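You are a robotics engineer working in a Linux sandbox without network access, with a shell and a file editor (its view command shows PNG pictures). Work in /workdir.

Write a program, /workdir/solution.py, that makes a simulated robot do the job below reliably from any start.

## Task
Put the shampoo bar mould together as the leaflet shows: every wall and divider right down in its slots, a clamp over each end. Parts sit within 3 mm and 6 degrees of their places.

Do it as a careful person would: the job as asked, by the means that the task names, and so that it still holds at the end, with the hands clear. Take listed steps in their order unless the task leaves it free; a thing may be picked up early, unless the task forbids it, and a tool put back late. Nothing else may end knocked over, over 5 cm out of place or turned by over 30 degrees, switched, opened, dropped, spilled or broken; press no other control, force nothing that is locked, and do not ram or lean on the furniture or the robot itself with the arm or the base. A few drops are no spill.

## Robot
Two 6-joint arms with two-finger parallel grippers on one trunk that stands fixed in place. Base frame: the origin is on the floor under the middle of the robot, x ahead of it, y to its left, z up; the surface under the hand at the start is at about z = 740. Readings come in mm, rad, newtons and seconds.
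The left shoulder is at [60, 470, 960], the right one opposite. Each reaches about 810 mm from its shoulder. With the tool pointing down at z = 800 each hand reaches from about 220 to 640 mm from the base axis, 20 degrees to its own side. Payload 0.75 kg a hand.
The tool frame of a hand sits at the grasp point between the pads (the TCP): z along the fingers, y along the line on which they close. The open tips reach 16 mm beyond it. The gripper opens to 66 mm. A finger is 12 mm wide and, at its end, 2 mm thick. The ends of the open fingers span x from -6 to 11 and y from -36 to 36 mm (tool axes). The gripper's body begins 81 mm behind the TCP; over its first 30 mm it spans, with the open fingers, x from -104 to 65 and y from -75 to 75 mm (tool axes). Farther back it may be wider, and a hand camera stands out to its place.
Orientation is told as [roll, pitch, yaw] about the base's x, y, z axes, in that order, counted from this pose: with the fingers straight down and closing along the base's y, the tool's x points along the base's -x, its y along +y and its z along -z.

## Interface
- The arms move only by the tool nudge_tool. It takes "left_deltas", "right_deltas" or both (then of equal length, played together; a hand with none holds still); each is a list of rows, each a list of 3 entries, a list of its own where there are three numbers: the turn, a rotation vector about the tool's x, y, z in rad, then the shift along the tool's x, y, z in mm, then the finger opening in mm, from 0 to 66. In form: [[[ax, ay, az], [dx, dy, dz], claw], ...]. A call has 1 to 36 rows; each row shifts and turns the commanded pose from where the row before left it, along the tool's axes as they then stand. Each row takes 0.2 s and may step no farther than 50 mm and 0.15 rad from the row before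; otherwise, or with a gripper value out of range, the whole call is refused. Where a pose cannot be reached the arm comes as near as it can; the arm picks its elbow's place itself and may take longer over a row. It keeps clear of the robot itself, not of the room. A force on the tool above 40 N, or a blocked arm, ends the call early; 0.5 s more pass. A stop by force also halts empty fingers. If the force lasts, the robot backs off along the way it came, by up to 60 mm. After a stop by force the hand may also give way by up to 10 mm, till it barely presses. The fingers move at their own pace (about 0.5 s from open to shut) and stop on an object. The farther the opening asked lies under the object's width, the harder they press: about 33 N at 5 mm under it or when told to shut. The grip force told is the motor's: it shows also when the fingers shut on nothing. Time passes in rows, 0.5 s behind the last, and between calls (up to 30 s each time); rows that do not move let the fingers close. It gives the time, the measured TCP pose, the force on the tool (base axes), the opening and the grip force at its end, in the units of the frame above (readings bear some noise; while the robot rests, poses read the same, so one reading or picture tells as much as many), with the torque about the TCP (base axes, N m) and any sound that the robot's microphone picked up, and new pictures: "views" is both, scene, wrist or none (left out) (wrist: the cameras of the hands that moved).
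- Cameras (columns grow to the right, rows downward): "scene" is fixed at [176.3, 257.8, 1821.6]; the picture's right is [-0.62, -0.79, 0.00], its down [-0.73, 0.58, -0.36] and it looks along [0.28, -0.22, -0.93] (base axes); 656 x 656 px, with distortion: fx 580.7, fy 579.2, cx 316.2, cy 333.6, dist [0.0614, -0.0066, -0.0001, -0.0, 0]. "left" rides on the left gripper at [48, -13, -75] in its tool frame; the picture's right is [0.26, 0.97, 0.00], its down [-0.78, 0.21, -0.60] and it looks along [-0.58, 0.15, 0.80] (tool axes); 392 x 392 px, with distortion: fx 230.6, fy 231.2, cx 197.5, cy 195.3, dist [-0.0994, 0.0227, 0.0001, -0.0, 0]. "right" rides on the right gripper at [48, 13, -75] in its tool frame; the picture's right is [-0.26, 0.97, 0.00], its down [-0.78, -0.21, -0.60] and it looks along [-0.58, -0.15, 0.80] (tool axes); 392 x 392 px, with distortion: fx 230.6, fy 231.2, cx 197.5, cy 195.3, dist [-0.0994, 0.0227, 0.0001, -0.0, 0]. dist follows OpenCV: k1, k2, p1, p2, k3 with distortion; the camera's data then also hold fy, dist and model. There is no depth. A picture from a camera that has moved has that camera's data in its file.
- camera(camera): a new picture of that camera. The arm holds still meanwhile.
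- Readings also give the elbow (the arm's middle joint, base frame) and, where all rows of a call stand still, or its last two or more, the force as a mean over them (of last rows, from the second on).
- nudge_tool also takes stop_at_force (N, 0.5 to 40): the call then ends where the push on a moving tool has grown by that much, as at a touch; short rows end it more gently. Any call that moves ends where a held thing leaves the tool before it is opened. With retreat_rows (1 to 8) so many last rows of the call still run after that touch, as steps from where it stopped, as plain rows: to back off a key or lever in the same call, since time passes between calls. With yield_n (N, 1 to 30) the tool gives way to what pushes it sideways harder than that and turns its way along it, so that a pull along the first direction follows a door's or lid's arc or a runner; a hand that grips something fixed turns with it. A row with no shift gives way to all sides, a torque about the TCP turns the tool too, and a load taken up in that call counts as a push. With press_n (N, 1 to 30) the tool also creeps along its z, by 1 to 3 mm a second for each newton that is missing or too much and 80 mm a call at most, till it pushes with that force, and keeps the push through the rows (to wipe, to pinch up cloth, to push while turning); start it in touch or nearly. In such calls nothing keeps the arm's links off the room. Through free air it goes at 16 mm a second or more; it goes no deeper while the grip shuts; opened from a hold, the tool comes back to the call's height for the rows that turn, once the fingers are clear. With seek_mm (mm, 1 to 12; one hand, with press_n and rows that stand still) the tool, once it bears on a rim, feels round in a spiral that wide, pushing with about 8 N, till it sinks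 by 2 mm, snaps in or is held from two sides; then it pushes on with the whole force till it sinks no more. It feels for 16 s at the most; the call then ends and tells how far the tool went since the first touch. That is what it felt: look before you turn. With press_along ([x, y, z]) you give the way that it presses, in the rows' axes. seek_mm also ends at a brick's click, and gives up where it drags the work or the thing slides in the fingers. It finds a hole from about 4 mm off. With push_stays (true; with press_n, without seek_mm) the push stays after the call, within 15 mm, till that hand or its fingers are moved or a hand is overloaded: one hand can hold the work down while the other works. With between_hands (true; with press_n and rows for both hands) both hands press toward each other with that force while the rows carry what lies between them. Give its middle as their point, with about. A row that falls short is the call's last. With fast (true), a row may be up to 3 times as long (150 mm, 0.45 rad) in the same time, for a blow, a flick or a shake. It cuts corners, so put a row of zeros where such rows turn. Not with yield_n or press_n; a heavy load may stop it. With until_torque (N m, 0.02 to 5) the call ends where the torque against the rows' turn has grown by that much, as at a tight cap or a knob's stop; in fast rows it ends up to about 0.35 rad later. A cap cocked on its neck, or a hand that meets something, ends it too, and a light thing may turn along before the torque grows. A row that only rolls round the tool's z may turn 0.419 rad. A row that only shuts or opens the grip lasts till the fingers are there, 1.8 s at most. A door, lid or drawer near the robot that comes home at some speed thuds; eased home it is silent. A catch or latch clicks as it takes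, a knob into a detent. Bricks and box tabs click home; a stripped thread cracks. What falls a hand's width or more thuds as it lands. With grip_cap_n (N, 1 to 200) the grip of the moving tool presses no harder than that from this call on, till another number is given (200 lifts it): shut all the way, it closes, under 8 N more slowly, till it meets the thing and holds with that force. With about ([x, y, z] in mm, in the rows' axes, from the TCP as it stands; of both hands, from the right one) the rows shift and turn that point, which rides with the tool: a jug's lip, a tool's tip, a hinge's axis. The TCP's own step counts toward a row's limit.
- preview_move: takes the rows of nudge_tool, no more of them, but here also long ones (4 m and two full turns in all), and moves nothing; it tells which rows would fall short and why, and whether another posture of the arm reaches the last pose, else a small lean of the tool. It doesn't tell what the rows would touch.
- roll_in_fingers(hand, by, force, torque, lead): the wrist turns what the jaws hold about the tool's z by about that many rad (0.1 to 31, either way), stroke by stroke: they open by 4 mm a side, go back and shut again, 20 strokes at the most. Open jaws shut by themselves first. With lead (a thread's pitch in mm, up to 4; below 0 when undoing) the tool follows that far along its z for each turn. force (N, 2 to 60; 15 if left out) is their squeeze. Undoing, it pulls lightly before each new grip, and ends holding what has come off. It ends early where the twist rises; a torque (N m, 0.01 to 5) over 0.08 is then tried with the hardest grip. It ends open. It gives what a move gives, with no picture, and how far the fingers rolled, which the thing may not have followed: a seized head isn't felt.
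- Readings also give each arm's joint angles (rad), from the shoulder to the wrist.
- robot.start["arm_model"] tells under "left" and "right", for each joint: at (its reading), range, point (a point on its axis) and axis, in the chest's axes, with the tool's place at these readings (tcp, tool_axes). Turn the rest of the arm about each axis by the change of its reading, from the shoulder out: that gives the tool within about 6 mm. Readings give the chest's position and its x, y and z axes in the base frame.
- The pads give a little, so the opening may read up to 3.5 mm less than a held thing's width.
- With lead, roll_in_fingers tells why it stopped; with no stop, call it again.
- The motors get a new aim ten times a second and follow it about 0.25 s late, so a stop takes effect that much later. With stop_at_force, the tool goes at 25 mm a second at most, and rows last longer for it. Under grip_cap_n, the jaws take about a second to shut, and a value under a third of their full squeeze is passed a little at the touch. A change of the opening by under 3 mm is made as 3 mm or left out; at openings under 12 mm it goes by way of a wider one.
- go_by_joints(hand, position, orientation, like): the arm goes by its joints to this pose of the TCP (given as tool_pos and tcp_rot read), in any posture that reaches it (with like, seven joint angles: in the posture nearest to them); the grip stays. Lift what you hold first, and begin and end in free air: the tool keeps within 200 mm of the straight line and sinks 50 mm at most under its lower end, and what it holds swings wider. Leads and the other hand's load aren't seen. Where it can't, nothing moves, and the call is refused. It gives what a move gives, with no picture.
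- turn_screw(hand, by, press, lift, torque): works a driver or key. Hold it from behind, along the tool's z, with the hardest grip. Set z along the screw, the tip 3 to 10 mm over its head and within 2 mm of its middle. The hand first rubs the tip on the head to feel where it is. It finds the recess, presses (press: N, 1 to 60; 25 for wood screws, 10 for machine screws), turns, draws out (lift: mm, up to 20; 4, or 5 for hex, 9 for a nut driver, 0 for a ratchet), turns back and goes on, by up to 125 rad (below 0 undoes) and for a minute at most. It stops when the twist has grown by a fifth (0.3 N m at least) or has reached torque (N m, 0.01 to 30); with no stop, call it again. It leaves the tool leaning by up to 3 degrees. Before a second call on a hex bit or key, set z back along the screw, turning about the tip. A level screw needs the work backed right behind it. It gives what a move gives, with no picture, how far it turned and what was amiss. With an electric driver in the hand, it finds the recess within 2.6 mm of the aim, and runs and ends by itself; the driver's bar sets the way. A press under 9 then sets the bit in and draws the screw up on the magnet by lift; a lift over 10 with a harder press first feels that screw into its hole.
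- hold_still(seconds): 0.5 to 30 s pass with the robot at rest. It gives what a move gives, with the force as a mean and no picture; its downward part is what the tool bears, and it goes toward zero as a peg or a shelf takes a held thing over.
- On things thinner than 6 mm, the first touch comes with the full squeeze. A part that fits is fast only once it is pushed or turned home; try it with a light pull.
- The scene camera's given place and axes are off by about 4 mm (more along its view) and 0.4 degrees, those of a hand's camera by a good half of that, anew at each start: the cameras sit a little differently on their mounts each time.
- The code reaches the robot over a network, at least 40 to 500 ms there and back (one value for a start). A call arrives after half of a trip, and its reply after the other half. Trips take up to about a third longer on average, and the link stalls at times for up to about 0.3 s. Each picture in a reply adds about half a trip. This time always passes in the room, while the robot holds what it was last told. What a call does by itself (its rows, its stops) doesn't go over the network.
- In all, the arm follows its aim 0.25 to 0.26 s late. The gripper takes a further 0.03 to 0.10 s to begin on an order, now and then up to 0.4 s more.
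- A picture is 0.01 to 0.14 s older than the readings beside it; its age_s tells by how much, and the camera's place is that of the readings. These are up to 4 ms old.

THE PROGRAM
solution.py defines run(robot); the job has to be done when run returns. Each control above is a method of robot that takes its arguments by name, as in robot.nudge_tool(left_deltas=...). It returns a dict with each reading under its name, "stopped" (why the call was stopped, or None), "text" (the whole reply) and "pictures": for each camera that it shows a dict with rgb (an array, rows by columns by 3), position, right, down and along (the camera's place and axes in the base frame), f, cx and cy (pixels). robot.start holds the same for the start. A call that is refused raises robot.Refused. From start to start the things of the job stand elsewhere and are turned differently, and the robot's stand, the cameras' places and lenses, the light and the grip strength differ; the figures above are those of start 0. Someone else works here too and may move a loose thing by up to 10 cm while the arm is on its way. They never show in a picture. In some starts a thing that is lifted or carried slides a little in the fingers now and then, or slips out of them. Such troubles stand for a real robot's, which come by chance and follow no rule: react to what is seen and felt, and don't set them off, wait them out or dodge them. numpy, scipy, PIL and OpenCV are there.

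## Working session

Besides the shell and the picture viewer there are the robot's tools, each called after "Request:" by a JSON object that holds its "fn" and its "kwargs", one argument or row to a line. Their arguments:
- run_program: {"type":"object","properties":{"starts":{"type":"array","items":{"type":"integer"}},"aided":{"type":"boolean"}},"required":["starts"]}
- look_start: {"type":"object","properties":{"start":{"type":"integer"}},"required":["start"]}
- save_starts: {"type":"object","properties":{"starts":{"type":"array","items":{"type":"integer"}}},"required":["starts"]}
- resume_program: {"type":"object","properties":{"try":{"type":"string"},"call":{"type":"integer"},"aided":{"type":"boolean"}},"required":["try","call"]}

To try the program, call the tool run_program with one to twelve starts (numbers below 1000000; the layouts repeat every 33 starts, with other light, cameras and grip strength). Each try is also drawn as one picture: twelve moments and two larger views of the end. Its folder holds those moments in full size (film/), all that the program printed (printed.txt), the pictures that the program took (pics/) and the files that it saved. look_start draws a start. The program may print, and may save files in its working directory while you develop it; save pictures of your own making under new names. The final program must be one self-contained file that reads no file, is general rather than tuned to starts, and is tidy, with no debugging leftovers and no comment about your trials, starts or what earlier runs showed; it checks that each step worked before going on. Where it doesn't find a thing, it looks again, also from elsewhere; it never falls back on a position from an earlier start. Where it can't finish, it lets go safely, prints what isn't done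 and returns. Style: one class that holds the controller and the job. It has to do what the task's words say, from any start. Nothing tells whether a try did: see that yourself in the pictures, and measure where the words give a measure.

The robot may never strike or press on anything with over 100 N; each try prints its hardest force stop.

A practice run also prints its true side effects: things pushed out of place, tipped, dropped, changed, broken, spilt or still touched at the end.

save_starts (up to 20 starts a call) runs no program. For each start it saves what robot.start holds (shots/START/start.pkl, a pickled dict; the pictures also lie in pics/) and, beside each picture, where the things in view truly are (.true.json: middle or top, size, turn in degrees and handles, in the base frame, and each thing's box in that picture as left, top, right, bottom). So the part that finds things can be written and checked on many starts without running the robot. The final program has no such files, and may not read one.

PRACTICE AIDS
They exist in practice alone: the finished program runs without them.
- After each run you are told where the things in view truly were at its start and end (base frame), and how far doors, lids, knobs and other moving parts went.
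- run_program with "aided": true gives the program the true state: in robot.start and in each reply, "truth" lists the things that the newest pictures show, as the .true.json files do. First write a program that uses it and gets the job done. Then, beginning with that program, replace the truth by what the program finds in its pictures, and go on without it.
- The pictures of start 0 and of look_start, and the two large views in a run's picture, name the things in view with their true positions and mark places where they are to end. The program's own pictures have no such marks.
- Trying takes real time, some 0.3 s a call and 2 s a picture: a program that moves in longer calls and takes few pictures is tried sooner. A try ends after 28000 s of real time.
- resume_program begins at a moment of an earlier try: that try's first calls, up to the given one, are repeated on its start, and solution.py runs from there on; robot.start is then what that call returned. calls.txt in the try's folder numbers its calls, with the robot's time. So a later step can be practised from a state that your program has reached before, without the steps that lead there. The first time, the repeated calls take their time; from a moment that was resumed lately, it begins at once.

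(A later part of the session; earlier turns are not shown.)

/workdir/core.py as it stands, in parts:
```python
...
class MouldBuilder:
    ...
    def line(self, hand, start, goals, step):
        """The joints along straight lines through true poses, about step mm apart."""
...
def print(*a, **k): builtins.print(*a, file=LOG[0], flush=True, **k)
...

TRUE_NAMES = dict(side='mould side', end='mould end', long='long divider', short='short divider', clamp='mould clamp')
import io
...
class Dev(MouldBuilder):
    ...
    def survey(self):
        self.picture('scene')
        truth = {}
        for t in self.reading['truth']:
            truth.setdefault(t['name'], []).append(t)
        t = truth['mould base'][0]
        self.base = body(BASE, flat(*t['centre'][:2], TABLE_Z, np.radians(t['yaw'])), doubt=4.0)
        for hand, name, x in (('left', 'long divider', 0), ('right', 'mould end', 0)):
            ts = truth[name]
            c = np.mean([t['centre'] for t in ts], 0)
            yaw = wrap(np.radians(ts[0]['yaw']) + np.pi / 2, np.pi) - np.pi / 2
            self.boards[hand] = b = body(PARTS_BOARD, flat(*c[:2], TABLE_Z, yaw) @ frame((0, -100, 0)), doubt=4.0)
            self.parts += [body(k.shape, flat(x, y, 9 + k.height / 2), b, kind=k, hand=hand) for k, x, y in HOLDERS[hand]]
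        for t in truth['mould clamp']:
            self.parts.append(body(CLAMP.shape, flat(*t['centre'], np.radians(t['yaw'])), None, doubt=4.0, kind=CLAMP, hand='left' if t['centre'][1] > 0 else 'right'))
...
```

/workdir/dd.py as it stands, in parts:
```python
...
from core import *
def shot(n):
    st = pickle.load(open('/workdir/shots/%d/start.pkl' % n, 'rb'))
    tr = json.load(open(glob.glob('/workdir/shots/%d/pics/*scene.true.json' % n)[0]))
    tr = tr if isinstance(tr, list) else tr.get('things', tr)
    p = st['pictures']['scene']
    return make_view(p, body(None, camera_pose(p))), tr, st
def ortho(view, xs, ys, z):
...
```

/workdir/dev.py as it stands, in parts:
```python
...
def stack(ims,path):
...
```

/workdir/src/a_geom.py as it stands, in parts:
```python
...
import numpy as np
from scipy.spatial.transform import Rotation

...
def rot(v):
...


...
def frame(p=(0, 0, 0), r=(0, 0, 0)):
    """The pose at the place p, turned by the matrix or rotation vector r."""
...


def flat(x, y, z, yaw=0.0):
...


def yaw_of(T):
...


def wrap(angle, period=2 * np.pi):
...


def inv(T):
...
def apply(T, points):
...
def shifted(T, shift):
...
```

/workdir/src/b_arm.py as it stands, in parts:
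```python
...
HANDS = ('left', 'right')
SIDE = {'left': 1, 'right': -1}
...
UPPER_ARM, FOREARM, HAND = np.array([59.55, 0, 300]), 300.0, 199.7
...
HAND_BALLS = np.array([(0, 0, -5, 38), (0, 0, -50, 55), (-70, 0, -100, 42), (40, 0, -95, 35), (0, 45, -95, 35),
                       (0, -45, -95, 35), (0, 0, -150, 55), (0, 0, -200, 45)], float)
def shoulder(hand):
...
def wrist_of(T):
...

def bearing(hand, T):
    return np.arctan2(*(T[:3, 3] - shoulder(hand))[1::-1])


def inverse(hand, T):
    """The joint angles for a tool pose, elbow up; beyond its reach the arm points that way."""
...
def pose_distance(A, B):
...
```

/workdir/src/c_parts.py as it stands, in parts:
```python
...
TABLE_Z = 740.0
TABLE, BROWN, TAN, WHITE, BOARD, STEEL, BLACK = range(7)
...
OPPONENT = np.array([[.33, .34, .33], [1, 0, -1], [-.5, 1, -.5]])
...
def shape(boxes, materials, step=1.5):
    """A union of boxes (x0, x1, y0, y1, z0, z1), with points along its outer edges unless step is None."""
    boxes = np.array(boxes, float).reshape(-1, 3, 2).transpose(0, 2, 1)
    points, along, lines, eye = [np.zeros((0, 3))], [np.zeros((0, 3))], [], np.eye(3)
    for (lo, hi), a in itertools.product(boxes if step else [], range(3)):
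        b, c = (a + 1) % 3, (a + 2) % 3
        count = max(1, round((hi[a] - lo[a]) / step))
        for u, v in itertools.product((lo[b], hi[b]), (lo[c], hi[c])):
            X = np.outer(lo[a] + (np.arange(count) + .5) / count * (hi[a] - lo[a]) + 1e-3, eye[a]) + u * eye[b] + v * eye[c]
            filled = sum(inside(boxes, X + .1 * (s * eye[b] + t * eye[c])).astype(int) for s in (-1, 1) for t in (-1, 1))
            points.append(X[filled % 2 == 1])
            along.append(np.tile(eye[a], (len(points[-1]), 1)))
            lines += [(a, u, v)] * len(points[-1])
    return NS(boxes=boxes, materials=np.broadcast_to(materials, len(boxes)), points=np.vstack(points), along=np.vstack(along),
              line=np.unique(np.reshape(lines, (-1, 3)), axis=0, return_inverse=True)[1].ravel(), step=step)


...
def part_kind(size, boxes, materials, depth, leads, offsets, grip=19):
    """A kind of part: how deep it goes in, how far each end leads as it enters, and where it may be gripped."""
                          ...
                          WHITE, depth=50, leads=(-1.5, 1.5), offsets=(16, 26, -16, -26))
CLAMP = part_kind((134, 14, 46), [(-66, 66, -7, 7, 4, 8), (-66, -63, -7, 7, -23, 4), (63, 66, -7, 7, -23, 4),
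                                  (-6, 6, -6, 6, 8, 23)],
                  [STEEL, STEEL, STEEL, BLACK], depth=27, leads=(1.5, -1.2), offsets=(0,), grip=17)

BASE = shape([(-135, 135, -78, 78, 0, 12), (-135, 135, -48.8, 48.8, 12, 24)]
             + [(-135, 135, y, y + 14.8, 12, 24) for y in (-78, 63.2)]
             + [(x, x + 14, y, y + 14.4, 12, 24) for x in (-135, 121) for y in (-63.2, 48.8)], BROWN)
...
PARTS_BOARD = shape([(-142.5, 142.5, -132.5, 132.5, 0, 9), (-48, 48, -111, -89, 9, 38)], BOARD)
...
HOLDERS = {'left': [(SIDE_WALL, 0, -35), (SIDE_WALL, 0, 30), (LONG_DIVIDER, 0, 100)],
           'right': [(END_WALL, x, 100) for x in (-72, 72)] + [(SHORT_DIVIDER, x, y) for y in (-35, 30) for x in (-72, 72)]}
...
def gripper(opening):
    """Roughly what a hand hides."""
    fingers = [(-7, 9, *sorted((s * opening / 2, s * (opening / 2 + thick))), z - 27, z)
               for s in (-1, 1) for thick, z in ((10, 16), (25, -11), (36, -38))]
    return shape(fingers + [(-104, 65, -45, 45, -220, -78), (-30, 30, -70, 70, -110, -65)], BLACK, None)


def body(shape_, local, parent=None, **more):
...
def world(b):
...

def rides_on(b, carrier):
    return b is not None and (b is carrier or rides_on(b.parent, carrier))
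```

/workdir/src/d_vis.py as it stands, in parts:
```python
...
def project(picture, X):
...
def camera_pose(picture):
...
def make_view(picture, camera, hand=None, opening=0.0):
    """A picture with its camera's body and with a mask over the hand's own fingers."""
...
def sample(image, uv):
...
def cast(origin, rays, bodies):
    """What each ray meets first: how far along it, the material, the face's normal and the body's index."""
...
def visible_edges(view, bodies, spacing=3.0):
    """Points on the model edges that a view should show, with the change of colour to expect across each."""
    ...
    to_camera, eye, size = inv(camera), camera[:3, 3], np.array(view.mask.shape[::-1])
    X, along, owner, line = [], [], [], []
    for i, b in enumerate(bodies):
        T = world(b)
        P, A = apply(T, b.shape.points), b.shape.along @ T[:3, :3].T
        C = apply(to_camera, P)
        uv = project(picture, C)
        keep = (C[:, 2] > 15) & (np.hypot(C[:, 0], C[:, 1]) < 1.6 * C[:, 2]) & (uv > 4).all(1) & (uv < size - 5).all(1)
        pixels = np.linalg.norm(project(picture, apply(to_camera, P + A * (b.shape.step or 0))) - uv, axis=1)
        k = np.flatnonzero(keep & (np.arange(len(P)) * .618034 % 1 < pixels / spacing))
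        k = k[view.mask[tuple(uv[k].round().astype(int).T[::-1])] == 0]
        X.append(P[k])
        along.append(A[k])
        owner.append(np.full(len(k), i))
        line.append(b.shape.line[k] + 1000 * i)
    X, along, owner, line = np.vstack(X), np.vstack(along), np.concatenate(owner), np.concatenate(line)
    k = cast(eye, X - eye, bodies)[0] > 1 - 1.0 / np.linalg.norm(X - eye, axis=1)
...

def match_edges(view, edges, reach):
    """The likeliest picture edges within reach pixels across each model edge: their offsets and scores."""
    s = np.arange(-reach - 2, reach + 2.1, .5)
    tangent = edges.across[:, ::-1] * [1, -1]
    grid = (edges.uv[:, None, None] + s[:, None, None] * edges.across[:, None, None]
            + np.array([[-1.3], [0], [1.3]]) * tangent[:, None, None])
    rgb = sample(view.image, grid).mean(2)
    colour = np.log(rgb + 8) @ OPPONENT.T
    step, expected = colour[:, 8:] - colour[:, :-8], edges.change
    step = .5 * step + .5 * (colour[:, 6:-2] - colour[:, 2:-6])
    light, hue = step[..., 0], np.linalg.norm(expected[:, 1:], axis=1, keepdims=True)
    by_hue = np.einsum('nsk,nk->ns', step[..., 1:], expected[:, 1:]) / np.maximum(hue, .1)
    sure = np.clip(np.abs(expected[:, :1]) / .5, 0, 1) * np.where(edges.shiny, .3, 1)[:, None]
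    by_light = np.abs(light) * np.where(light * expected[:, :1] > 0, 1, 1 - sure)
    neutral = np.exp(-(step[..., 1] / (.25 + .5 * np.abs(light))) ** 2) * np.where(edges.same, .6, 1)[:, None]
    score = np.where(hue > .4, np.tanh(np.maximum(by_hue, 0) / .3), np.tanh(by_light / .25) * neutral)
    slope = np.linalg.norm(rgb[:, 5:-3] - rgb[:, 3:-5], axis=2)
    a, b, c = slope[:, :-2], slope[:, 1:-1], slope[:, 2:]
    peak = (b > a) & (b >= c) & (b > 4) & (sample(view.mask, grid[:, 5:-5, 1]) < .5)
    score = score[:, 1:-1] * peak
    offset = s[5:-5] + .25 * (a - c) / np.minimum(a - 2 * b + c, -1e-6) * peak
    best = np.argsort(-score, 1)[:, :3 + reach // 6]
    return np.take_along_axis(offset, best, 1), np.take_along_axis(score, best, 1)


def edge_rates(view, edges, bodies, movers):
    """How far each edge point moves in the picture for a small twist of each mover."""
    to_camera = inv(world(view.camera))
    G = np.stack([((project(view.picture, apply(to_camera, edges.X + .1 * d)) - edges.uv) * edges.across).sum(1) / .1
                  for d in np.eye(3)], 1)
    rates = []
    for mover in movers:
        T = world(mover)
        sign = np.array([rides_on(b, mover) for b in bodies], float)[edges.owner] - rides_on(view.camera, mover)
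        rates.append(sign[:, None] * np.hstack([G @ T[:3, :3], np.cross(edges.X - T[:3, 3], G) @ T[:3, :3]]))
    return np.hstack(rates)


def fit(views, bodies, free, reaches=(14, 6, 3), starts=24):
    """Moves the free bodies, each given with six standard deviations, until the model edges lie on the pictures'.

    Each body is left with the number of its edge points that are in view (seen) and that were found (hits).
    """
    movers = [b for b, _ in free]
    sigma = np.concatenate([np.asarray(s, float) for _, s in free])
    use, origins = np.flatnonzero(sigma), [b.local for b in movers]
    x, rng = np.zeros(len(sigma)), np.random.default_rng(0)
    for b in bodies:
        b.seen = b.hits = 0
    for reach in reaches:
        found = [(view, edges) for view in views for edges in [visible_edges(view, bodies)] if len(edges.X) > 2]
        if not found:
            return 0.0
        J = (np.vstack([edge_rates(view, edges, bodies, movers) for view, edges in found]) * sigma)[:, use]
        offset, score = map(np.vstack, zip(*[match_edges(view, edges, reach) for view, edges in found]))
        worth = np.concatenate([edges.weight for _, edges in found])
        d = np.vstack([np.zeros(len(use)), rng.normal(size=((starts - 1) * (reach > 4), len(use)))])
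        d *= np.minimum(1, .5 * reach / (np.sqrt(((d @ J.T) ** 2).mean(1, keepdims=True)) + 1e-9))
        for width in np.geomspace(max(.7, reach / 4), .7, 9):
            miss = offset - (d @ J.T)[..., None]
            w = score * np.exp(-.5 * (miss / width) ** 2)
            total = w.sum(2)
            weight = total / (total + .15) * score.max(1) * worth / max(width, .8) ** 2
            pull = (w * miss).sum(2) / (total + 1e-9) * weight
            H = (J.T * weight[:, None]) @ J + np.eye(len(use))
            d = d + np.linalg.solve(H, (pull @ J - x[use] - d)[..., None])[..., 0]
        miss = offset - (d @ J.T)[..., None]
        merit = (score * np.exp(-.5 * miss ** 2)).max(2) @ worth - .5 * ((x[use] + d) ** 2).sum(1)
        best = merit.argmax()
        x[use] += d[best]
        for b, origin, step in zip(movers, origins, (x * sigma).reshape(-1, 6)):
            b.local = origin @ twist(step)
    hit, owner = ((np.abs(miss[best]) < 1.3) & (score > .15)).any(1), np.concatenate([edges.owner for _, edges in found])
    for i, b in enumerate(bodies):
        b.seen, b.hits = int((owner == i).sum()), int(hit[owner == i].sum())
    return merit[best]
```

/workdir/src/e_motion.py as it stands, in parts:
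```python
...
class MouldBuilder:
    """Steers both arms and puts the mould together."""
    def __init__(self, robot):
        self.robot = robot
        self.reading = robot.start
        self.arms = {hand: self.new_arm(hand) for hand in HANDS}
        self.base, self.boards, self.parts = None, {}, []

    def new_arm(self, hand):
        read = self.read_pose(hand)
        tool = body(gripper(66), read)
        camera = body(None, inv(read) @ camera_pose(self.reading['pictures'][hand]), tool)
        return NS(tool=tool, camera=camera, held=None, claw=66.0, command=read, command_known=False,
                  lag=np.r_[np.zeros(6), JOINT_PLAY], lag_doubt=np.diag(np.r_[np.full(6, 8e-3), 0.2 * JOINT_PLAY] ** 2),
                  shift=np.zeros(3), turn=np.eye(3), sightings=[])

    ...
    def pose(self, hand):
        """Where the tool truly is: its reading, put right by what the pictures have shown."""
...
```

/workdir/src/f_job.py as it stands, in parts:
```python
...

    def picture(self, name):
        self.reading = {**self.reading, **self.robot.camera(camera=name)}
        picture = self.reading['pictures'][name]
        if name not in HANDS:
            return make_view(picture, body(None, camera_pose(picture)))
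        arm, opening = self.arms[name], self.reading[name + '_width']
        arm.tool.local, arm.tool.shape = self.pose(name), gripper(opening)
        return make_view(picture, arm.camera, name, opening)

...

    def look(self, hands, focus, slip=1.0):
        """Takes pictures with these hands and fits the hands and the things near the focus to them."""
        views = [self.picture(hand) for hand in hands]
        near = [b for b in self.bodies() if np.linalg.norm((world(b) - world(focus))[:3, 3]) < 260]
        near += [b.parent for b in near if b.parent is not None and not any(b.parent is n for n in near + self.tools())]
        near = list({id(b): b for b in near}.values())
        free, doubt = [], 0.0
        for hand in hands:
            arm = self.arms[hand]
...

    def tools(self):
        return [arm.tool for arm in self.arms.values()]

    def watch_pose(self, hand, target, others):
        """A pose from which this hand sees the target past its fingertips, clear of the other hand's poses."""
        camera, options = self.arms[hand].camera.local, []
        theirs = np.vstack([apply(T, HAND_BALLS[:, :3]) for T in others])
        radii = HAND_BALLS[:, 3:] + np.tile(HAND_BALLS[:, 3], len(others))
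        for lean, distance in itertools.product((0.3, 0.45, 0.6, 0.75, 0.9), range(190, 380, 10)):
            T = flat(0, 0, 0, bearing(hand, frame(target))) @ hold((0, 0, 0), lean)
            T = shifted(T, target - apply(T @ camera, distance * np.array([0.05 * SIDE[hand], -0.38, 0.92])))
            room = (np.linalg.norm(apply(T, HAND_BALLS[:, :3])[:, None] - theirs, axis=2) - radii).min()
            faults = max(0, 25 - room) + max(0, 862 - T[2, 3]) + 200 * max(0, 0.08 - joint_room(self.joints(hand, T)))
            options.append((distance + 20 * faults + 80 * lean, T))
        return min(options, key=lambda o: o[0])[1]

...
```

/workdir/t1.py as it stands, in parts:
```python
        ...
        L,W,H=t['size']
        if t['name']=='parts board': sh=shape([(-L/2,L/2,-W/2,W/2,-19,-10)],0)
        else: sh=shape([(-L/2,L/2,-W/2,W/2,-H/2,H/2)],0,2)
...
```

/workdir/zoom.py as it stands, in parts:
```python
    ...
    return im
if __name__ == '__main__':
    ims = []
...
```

View /workdir/v/m.png

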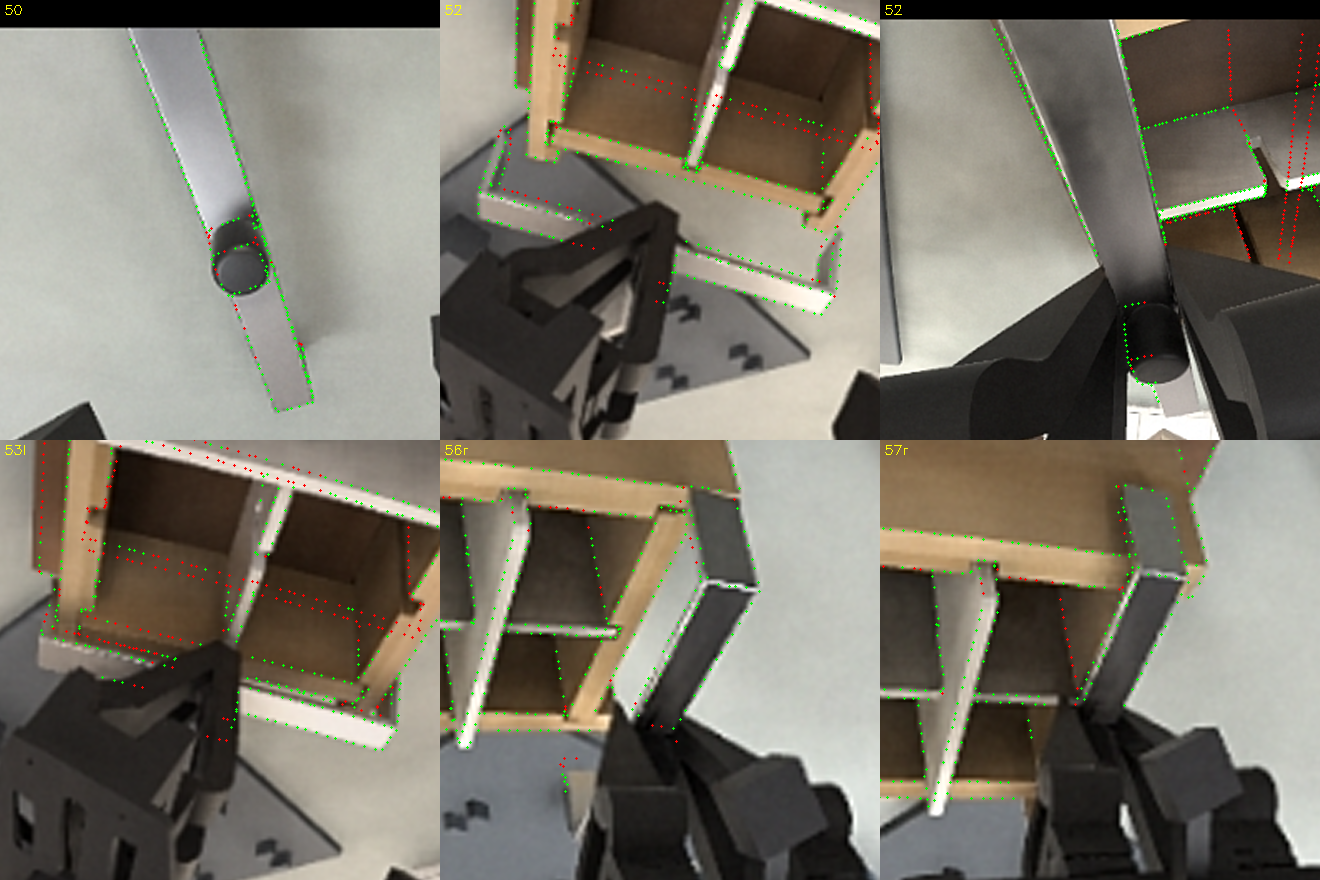

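```bash
cd /workdir
python - <<'E'
s=open('src/c_parts.py').read()
s=s.replace('''    """A union of boxes (x0, x1, y0, y1, z0, z1), with points along its outer edges unless step is None."""
    boxes = np.array(boxes, float).reshape(-1, 3, 2).transpose(0, 2, 1)
''','''    """A union of boxes (x0, x1, y0, y1, z0, z1), with points along its outer edges. Black boxes stand for round things."""
    boxes, materials = np.array(boxes, float).reshape(-1, 3, 2).transpose(0, 2, 1), np.broadcast_to(materials, len(boxes))
''')
s=s.replace("itertools.product(boxes if step else [], range(3))","itertools.product(boxes[materials != BLACK], range(3))")
s=s.replace("materials=np.broadcast_to(materials, len(boxes)), points","materials=materials, points")
s=s.replace("(-30, 30, -70, 70, -110, -65)], BLACK, None)","(-30, 30, -70, 70, -110, -65)], BLACK)")
old=s[s.index("CLAMP = part_kind"):s.index("BASE = shape")]
new='''CLAMP = part_kind((134, 14, 46), [(-66.5, 66.5, -7, 7, 4, 8), (-66.5, -63, -7, 7, -23, 4), (63, 66.5, -7, 7, -23, 4),
                                  (-6.5, 6.5, -6.5, 6.5, 8, 23)],
                  [STEEL, STEEL, STEEL, BLACK], depth=27, leads=(1.5, -1.2), offsets=(0,), grip=14.5)
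KNOB = np.array([0, 0, 15.5])

'''
s=s.replace(old,new)
open('src/c_parts.py','w').write(s)

s=open('src/d_vis.py').read()
s=s.replace("(b.shape.step or 0)","b.shape.step")
old=s[s.index("def match_edges("):s.index("def edge_rates(")]
new='''def log_colour(rgb):
    return np.log(rgb + 8) @ OPPONENT.T.astype(np.float32)


def edge_score(edges, step):
    """How well changes of colour, some for each edge point, agree with what is expected there (0 to 1)."""
    expected = edges.change
    light, hue = step[..., 0], np.linalg.norm(expected[:, 1:], axis=1, keepdims=True)
    by_hue = np.einsum('nsk,nk->ns', step[..., 1:], expected[:, 1:]) / np.maximum(hue, .1)
    sure = np.clip(np.abs(expected[:, :1]) / .5, 0, 1) * np.where(edges.shiny, .3, 1)[:, None]
    by_light = np.abs(light) * np.where(light * expected[:, :1] > 0, 1, 1 - sure)
    neutral = np.exp(-(step[..., 1] / (.25 + .5 * np.abs(light))) ** 2) * np.where(edges.same, .6, 1)[:, None]
    return np.where(hue > .4, np.tanh(np.maximum(by_hue, 0) / .3), np.tanh(by_light / .25) * neutral)


def match_edges(view, edges, reach):
    """The likeliest picture edges within reach pixels across each model edge: their offsets and scores."""
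    s = np.arange(-reach - 2, reach + 2.1, .5)
    tangent = edges.across[:, ::-1] * [1, -1]
    grid = (edges.uv[:, None, None] + s[:, None, None] * edges.across[:, None, None]
            + np.array([[-1.3], [0], [1.3]]) * tangent[:, None, None])
    rgb = sample(view.image, grid).mean(2)
    colour = log_colour(rgb)
    score = edge_score(edges, (colour[:, 8:] - colour[:, :-8] + colour[:, 6:-2] - colour[:, 2:-6]) / 2)
    slope = np.linalg.norm(rgb[:, 5:-3] - rgb[:, 3:-5], axis=2)
    a, b, c = slope[:, :-2], slope[:, 1:-1], slope[:, 2:]
    peak = (b > a) & (b >= c) & (b > 4) & (sample(view.mask, grid[:, 5:-5, 1]) < .5)
    score = score[:, 1:-1] * peak
    offset = s[5:-5] + .25 * (a - c) / np.minimum(a - 2 * b + c, -1e-6) * peak
    best = np.argsort(-score, 1)[:, :3 + reach // 6]
    return np.take_along_axis(offset, best, 1), np.take_along_axis(score, best, 1)


'''
s=s.replace(old,new)
s=s.replace('''each given with six standard deviations, until''','''each given with the twists that are one standard deviation, until''')
s=s.replace("""    sigma = np.concatenate([np.asarray(s, float) for _, s in free])
    use, origins = np.flatnonzero(sigma), [b.local for b in movers]
    x, rng = np.zeros(len(sigma)), np.random.default_rng(0)
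""","""    sigma = block_diag(*[S[:, S.any(0)] for _, S in free])
    x, origins, rng = np.zeros(sigma.shape[1]), [b.local for b in movers], np.random.default_rng(0)
""")
s=s.replace("J = (np.vstack([edge_rates(view, edges, bodies, movers) for view, edges in found]) * sigma)[:, use]","J = np.vstack([edge_rates(view, edges, bodies, movers) for view, edges in found]) @ sigma")
s=s.replace("len(use)","len(x)").replace("x[use]","x").replace("(x * sigma).reshape","(sigma @ x).reshape")
s+='''

def pixels(view, X):
    return project(view.picture, apply(inv(world(view.camera)), X))


def knob_contrast(view, knobs):
    """How much darker the picture is at these places than round them (0 to 1)."""
    uv, middle = pixels(view, knobs), knobs.mean(0)
    radius = 7 * view.picture['f'] / np.linalg.norm(middle - world(view.camera)[:3, 3])
    light = cv2.GaussianBlur(log_colour(view.image)[..., 0], (0, 0), .35 * radius)
    angles = np.arange(10) * np.pi / 5
    ring = sample(light, uv[:, None] + 1.9 * radius * np.stack([np.cos(angles), np.sin(angles)], 1))
    return np.tanh(np.maximum(ring - sample(light, uv[:, None]), 0) / .4).mean(1) * (sample(view.mask, uv[:, None])[:, 0] < .5)


def search(view, group, poses, zone, pitch, count):
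    """The likeliest poses of a group's first body, tried in these poses all over a zone (x0, x1, y0, y1)."""
    thing, found = group[0], []
    places = np.mgrid[zone[0]:zone[1]:pitch, zone[2]:zone[3]:pitch, :1].reshape(3, -1).T.astype(np.float32)
    middle = places.mean(0)
    blur = .4 * pitch * view.picture['f'] / np.linalg.norm(middle + (0, 0, TABLE_Z) - world(view.camera)[:3, 3])
    colour = cv2.GaussianBlur(log_colour(view.image), (0, 0), blur)
    clear = cv2.copyMakeBorder(1 - view.mask[1:-1, 1:-1], 1, 1, 1, 1, cv2.BORDER_CONSTANT, value=0)
    for T in poses:
        thing.local = shifted(T, middle)
        edges = visible_edges(NS(**{**vars(view), 'mask': 0 * view.mask}), group, 2 + 5 * blur)
        if len(edges.X) < 8:
            continue
        uv, across = pixels(view, edges.X[:, None] + places - middle), (.7 + blur) * edges.across[:, None]
        score = edges.weight @ (edge_score(edges, sample(colour, uv + across) - sample(colour, uv - across)) * sample(clear, uv))
        score /= edges.weight.sum()
        if thing.shape is CLAMP.shape:
            score *= knob_contrast(view, apply(T, KNOB) + places)
        found += [(score[k], shifted(T, places[k])) for k in np.argsort(-score)[:12]]
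    best = []
    for _, T in sorted(found, key=lambda f: -f[0]):
        if len(best) < count and all(pose_distance(T, other) > 3 * pitch + 10 for other in best):
            best.append(T)
    return best
'''
open('src/d_vis.py','w').write(s)
s=open('src/a_geom.py').read()
s=s.replace("from scipy.spatial","from scipy.linalg import block_diag\nfrom scipy.spatial")
open('src/a_geom.py','w').write(s)
s=open('src/b_arm.py').read()
s=s.replace("def bearing(","""def arm_balls(hand, T):
    \"\"\"Balls that enclose the whole arm with its tool at T.\"\"\"
    q = inverse(hand, T)
    elbow = shoulder(hand) + rot((0, 0, -SIDE[hand] * q[0])) @ rot((0, q[1], 0)) @ UPPER_ARM
    links = np.vstack([np.linspace(shoulder(hand), elbow, 9), np.linspace(elbow, wrist_of(T), 9)])
    return np.vstack([np.c_[links, np.full(len(links), 52)], np.c_[apply(T, HAND_BALLS[:, :3]), HAND_BALLS[:, 3]]])


def bearing(""")
open('src/b_arm.py','w').write(s)
E
cat > src/e2_find.py <<'E'
    # ------------------------------------------------------------ finding

    def picture(self, name):
        """A new view from a camera, with the robot masked out."""
        self.reading = {**self.reading, **self.robot.camera(camera=name)}
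        picture = self.reading['pictures'][name]
        if name in HANDS:
            arm, opening = self.arms[name], self.reading[name + '_width']
            arm.tool.local, arm.tool.shape = self.pose(name), gripper(opening)
            return make_view(picture, arm.camera, name, opening)
        view = make_view(picture, body(None, camera_pose(picture)))
        for *middle, radius in np.vstack([arm_balls(hand, self.pose(hand)) for hand in HANDS]):
            size = radius * picture['f'] / np.linalg.norm(middle - world(view.camera)[:3, 3])
            cv2.circle(view.mask, pixels(view, middle).round().astype(int).tolist(), int(size), 1, -1)
        return view

    def bodies(self):
        return [self.base, *self.boards.values(), *self.parts]

    def tools(self):
        return [arm.tool for arm in self.arms.values()]

    def group(self, thing):
        return [thing] + [p for p in self.parts if p.parent is thing]

    def rested(self, T):
        """A clamp's pose brought down onto the table, a board or its block."""
        lying, s = abs(T[2, 1]) > 0.7, np.linspace(-65, 65, 27)
        T = flat(T[0, 3], T[1, 3], 0, yaw_of(T)) @ frame(r=(np.sign(T[2, 1]) * np.pi / 2 * lying, 0, 0))
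        sky = T[:3, 3] + (0, 0, 1e5)
        rays = apply(T, np.outer(s, (1, 0, 0))) - sky
        ground = np.maximum(sky[2] + cast(sky, rays, [b for b in self.boards.values() if b.found])[0] * rays[:, 2], TABLE_Z)
        pitches = np.linspace(-0.25, 0.25, 51)
        heights = (ground + (7 if lying else np.where(np.abs(s) > 62, 23, -4)) + np.outer(pitches, s)).max(1)
        k = np.argmin(heights + np.abs(pitches))
        return frame((T[0, 3], T[1, 3], heights[k]), rot(pitches[k] * np.cross((0, 0, 1), T[:3, 0])) @ T[:3, :3])

    def find(self, view, thing):
        """Searches a view for the base, a board or a clamp, and tells whether it is there."""
        group, before, tried = self.group(thing), thing.local, []
        others = [b for b in self.bodies() if not rides_on(b, thing) and root(b).found]
        near, far = sorted(SIDE.get(thing.hand, 0) * np.array([60, 620]))
        if thing is self.base:
            poses = [flat(0, 0, TABLE_Z, yaw) for yaw in np.arange(0, np.pi * (1 + (len(group) > 1)), 0.09)]
            guesses = search(view, group, poses, (260, 720, -220, 260), 10, 4)
        elif thing.shape is PARTS_BOARD:
            poses = [flat(0, 0, TABLE_Z, yaw - np.pi / 2) for yaw in np.arange(-0.56, 0.57, 0.07)]
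            guesses = search(view, group, poses, (400, 720, near, far), 8, 4)
        else:
            view = NS(**{**vars(view), 'mask': view.mask.copy()})
            for b in others:
                if b.shape is not PARTS_BOARD:
                    outline = cv2.convexHull(pixels(view, apply(world(b), b.shape.points)).round().astype(np.int32))
                    cv2.fillPoly(view.mask, [outline], 1)
            poses = ([flat(0, 0, TABLE_Z + 27, yaw) for yaw in np.arange(0, np.pi, 0.1)]
                     + [flat(0, 0, TABLE_Z + 10, yaw) @ frame(r=(np.pi / 2, 0, 0)) for yaw in np.arange(0, 2 * np.pi, 0.1)])
            guesses = [self.rested(T) for T in search(view, group, poses, (240, 620, near, far), 4, 8)]
        for T in guesses:
            thing.local = T
            fit([view], group, [(thing, level_freedom(thing, 8, 0.06))], (8, 4, 3))
            seen, hits = sum(b.seen for b in group), sum(b.hits for b in group)
            merit = hits / (seen + 20)
            if thing.shape is CLAMP.shape:
                merit *= knob_contrast(view, apply(thing.local, [KNOB]))[0] ** 0.5
            tried.append((merit * 0.6 ** sum(pose_distance(thing.local, miss) < 25 for miss in thing.missed), thing.local))
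        merit, T = max(tried, key=lambda t: t[0], default=(0, before))
        self.tried = tried
        thing.found = merit > 0.45
        thing.local, thing.doubt = T if thing.found else before, 5.0
        return thing.found

E
python - <<'E'
s=open('/workdir/src/c_parts.py').read()
s=s.replace("def rides_on(","""def root(b):
    return b if b.parent is None else root(b.parent)


def loose(shape_, **more):
    \"\"\"A body that stands free on the bench and has yet to be found.\"\"\"
    return body(shape_, np.eye(4), found=False, doubt=5.0, missed=[], **more)


def level_freedom(b, shift, turn):
    \"\"\"The twists of a body that slides about on the bench.\"\"\"
    back = world(b)[:3, :3].T
    return block_diag(shift * back[:, :2], turn * back[:, 2:])


def rides_on(""")
open('/workdir/src/c_parts.py','w').write(s)
s=open('/workdir/src/e_motion.py').read()
s=s.replace("""        self.base, self.boards, self.parts = None, {}, []
""","""        self.base, self.boards = loose(BASE, hand=None), {hand: loose(PARTS_BOARD, hand=hand) for hand in HANDS}
        self.parts = [loose(CLAMP.shape, kind=CLAMP, hand=hand, seat=None) for hand in HANDS]
        for hand in HANDS:
            self.parts += [body(kind.shape, flat(x, y, 9 + kind.height / 2), self.boards[hand], kind=kind, hand=hand, seat=None)
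                           for kind, x, y in HOLDERS[hand]]
""")
s=s.replace("tool = body(gripper(66), read)","tool = body(gripper(66), read, found=False)")
open('/workdir/src/e_motion.py','w').write(s)
s=open('/workdir/src/f_job.py').read()
s=s[:s.index("    def picture(")]+s[s.index("    def look("):]
s=s[:s.index("    def tools(")]+s[s.index("    def watch_pose("):]
open('/workdir/src/f_job.py','w').write(s)
E
mv src/e2_find.py src/f_find.py; mv src/f_job.py src/g_job.py; python build.py
cat > tfind.py <<'E'
from dd import *
import sys,time
class R:
    def __init__(s,st): s.start=st
    def camera(s,camera): return {'pictures':{camera:s.start['pictures'][camera]}}
def judge(m,v,tr,n):
    out='%2d '%n
    for thing in [m.base,*m.boards.values(),*m.parts[:2]]:
        t0=time.process_time(); ok=m.find(v,thing); dt=time.process_time()-t0
        name={id(BASE):'mould base',id(PARTS_BOARD):'parts board'}.get(id(thing.shape),'mould clamp')
        c=[t for t in tr if t['name']==name and (thing.hand is None or t['centre'][1]*SIDE[thing.hand]>0)]
        if name=='parts board':
            e=[t for t in tr if t['name']==('long divider' if thing.hand=='left' else 'mould end')]
            if len(e)==(1 if thing.hand=='left' else 2):
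                y=wrap(np.radians(e[0]['yaw'])+np.pi/2,np.pi)-np.pi/2
                c=[dict(centre=apply(flat(*np.mean([t['centre'] for t in e],0),y),(0,-100,0)),yaw=e[0]['yaw'])]
        tt=sorted(m.tried,key=lambda t:-t[0]); T=tt[0][1]
        if not c: out+=' | ?        %.2f     '%tt[0][0]; continue
        c=c[0]; err=lambda T:np.linalg.norm(T[:2,3]-c['centre'][:2]); dy=np.degrees(wrap(yaw_of(T)-np.radians(c['yaw']),np.pi))
        hid=sample(v.mask,pixels(v,apply(flat(*c['centre'][:2],765,np.radians(c['yaw'])),np.outer(np.linspace(-1,1,9),(60,0,0))))[None]).mean()
        wrong=max([s for s,U in tt if err(U)>25],default=0)
        bad=err(T)>18 or abs(dy)>5 or (name=='mould clamp' and (abs(T[2,1])>.7)!=(c['tilt']>45))
        out+=' |%s%3.0f %3.0f h%.0f %.2f/%.2f'%('X' if bad and ok else '-' if not ok else ' ',err(T),dy,hid*9,tt[0][0],wrong)
    print(out,'%.1f'%dt)
if __name__=='__main__':
  for n in map(int,sys.argv[1:]):
    v,tr,st=shot(n); m=MouldBuilder(R(st)); judge(m,m.picture('scene'),tr,n)
E
(python tfind.py $(seq 0 2 38) > v/a.txt &  python tfind.py $(seq 1 2 39) > v/b.txt; wait; sort -n v/a.txt v/b.txt)
```

```text
 0  |-290 -62 h9 0.30/0.30 |  10   0 h0 0.88/0.61 |   3  -0 h0 0.87/0.59 |   7  -1 h0 0.57/0.51 |   4  -0 h0 0.61/0.40 8.6
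 1  |   9   0 h0 0.88/0.62 |   8   1 h0 0.89/0.65 |   8   0 h9 0.91/0.37 |X279 -50 h3 0.52/0.52 |   8   0 h1 0.68/0.49 9.3
 2  |   6   0 h0 0.89/0.63 |   8  -0 h0 0.88/0.61 |   5  -0 h0 0.89/0.61 |   6  -1 h0 0.68/0.40 |   4  -0 h0 0.71/0.40 9.9
 3  |   5   0 h0 0.92/0.69 |   3  -0 h0 0.86/0.58 |   8  -0 h0 0.85/0.35 |   2  -0 h0 0.70/0.49 |   9  -2 h0 0.73/0.45 9.0
 4  |   4   0 h0 0.90/0.60 |   2   0 h0 0.90/0.63 |   4   0 h0 0.92/0.59 |   3   1 h0 0.75/0.50 |   3   0 h0 0.66/0.36 8.3
 5  |   6   1 h0 0.92/0.70 |   9   0 h0 0.92/0.61 |   4   1 h0 0.93/0.48 |   9   1 h0 0.64/0.45 |X312  71 h9 0.49/0.49 9.5
 6  |   1  -0 h2 0.88/0.59 |   2   0 h0 0.89/0.60 |   2  -0 h7 0.91/0.58 |X298  59 h9 0.47/0.47 |X285 -84 h9 0.48/0.48 11.1
 7  |   9  -0 h0 0.86/0.58 |   8  -0 h0 0.87/0.68 |  11   0 h5 0.84/0.52 |  10  -2 h2 0.66/0.41 |X370 -20 h6 0.50/0.50 10.6
 8  |   5   0 h0 0.87/0.66 |   4  -0 h0 0.85/0.60 |   5   0 h0 0.93/0.57 |   5  -1 h3 0.61/0.46 |X258 -86 h9 0.50/0.50 9.7
 9  |   5   0 h0 0.95/0.64 |   7  -1 h8 0.86/0.49 |   2  -0 h1 0.87/0.54 |X361  10 h5 0.54/0.54 |X254  45 h5 0.50/0.50 10.1
10  |   2   0 h0 0.91/0.70 |   3   0 h0 0.88/0.62 |   1   0 h0 0.91/0.57 |X268  13 h9 0.48/0.48 |   1   0 h0 0.56/0.49 11.2
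11  |   5   1 h0 0.94/0.69 |   3  -0 h9 0.79/0.34 |   7   0 h3 0.90/0.59 |X256 -59 h7 0.54/0.54 |X236 -12 h9 0.47/0.47 8.7
12  |  10  -1 h0 0.94/0.62 |  14  -1 h0 0.83/0.59 |   9  -1 h0 0.93/0.43 |X258  73 h1 0.49/0.49 |X261 -17 h9 0.53/0.53 10.3
13  |   4   0 h0 0.91/0.60 |   6   0 h3 0.80/0.63 |   5   0 h1 0.88/0.45 |X278 -43 h9 0.54/0.54 |X217  26 h8 0.49/0.49 9.8
14  |   1  -0 h0 0.90/0.63 |   1  -1 h1 0.85/0.60 |   2   0 h7 0.89/0.51 |X283 -82 h9 0.47/0.47 |X293  53 h4 0.49/0.49 10.0
15  |   7   0 h0 0.91/0.62 |   9   0 h0 0.89/0.60 |   6   0 h0 0.93/0.62 |X200 -83 h9 0.47/0.47 |X282 -35 h0 0.53/0.53 10.0
16  |   1   0 h0 0.95/0.61 |   3   1 h0 0.90/0.62 |   4   1 h3 0.91/0.53 |   4   1 h0 0.62/0.51 |X302 -28 h7 0.50/0.50 10.6
17  |   1   0 h0 0.83/0.59 |   2   0 h0 0.89/0.63 |   2  -0 h0 0.88/0.48 |   3   0 h0 0.61/0.40 |   1  -0 h0 0.69/0.34 8.0
18  |   6  -0 h6 0.92/0.64 |   5   1 h7 0.87/0.53 |   7   0 h0 0.95/0.62 |X180 -56 h9 0.51/0.51 |X266  82 h1 0.56/0.56 10.8
19  |-281 -71 h9 0.27/0.27 |  10   0 h0 0.89/0.54 |  12  -0 h0 0.78/0.42 |  12  -0 h0 0.54/0.37 |  11   1 h0 0.61/0.26 8.5
20  |-152   0 h6 0.42/0.42 |   7   1 h0 0.83/0.55 |   8   0 h0 0.81/0.56 |   5   2 h0 0.46/0.41 |X317 -86 h0 0.48/0.48 9.8
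21  |   3   0 h3 0.89/0.64 |   3  -0 h0 0.87/0.60 |   4  -0 h0 0.89/0.61 |   1  -1 h0 0.74/0.50 |   3   0 h0 0.68/0.29 9.5
22  |   6   0 h0 0.96/0.67 |   4   1 h0 0.88/0.59 |   8   0 h0 0.87/0.53 |   1  -0 h0 0.62/0.41 |-340  45 h4 0.36/0.36 10.3
23  |   4   0 h0 0.93/0.69 |   3   0 h0 0.88/0.58 |   5  -0 h4 0.92/0.56 |   9  -1 h0 0.55/0.40 |X279 -66 h9 0.49/0.49 10.2
24  |   9   0 h0 0.88/0.58 |  10   0 h0 0.88/0.59 |   9  -0 h0 0.87/0.55 |  10  -0 h0 0.58/0.43 |   7  -1 h0 0.51/0.46 10.8
25  |   3   0 h4 0.90/0.57 |   2  -0 h0 0.85/0.57 |   3   0 h0 0.85/0.45 |  15  -0 h0 0.55/0.43 |   4   0 h1 0.55/0.45 10.3
26  |   6   1 h7 0.90/0.56 |   9   0 h0 0.87/0.57 |   6   0 h0 0.87/0.48 |   7   2 h2 0.60/0.37 |   6   1 h0 0.64/0.43 11.0
27  |   4   0 h0 0.95/0.70 |   5  -0 h0 0.88/0.66 |   4   1 h0 0.94/0.64 |   5  -1 h1 0.69/0.51 |X224 -86 h7 0.49/0.49 11.1
28  |   4  -0 h0 0.83/0.69 |   5   0 h0 0.85/0.60 |   5  -0 h7 0.90/0.41 |X 21  -1 h2 0.46/0.44 |X217   4 h8 0.53/0.53 11.4
29  |   9   0 h0 0.95/0.66 |   8  -1 h0 0.87/0.58 |  11  -0 h9 0.91/0.49 |   8  -2 h0 0.62/0.50 |X261 -17 h8 0.52/0.52 8.9
30  |   8   0 h0 0.92/0.65 |   8   0 h0 0.89/0.59 |   9  -1 h4 0.92/0.56 |   6   0 h0 0.63/0.48 |X232  34 h8 0.47/0.47 11.6
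31  |  10  -0 h0 0.84/0.65 |  12   1 h0 0.90/0.64 |   8   1 h0 0.92/0.59 |X179  31 h3 0.54/0.54 |X265  32 h5 0.55/0.55 10.4
32  |   5  -1 h4 0.91/0.67 |   5   0 h0 0.89/0.62 |   4  -0 h0 0.85/0.55 |   5   1 h0 0.77/0.48 |   4  -1 h0 0.64/0.51 10.7
33  |   4   1 h0 0.94/0.73 |   2   1 h0 0.89/0.61 |   6  -0 h0 0.93/0.62 |   3  -0 h0 0.55/0.51 |X216 -90 h9 0.52/0.52 12.0
34  |   2   0 h0 0.94/0.68 |   3   0 h0 0.85/0.67 |   2   0 h0 0.92/0.64 |X259 -49 h5 0.54/0.54 |X312  68 h5 0.49/0.49 11.5
35  |  11   0 h0 0.92/0.62 |  12  -0 h1 0.79/0.59 |  10   0 h0 0.91/0.53 |X272 -37 h9 0.51/0.51 |  11   0 h0 0.75/0.51 12.9
36  |  14  -0 h0 0.91/0.57 |  12  -0 h0 0.84/0.59 |  15  -0 h0 0.91/0.64 |X 39  10 h0 0.51/0.51 |  16  -1 h0 0.64/0.53 12.4
37  |   2   1 h2 0.85/0.62 |   1   0 h0 0.89/0.62 |   3  -0 h2 0.89/0.42 |-327  57 h8 0.35/0.35 |-111 -78 h5 0.37/0.37 11.4
38  |   7  -0 h0 0.92/0.53 |  10  -0 h0 0.85/0.59 |   5  -0 h0 0.90/0.00 |  10   0 h0 0.77/0.46 |   7  -1 h0 0.68/0.49 12.4
39  |  12   0 h0 0.92/0.62 |  16   0 h0 0.84/0.60 |  12   0 h8 0.92/0.59 |X262  59 h9 0.50/0.50 |X296 -88 h8 0.57/0.57 11.4
```

```bash
cd /workdir
python - <<'E'
from tfind import *
ims=[]
for n in (1,9,12,15,18,20,31,36):
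    v,tr,st=shot(n); m=MouldBuilder(R(st)); v=m.picture('scene')
    for t in [m.base,*m.boards.values()]: m.find(v,t)
    im=v.image[...,::-1].copy(); im[v.mask>0]=im[v.mask>0]*.6+(60,0,0); im=im.astype(np.uint8)
    for t in m.parts[:2]:
        m.find(v,t)
        for k,(s,T) in enumerate(sorted(m.tried,key=lambda t:-t[0])[:3]):
            P=pixels(v,apply(T,[(-67,0,6),(67,0,6),KNOB])).astype(int)
            cv2.line(im,P[0].tolist(),P[1].tolist(),(0,0,255) if k==0 else (0,200,255),1); cv2.circle(im,P[2].tolist(),5,(0,255,0),1)
    v.image=im.astype(np.float32)
    ims.append(ortho(v,np.arange(720,200,-2.),np.arange(680,-680,-2.),760.).astype(np.uint8))
cv2.imwrite('v/m.png',grid(ims,2))
E
```

```text
(no output)
```

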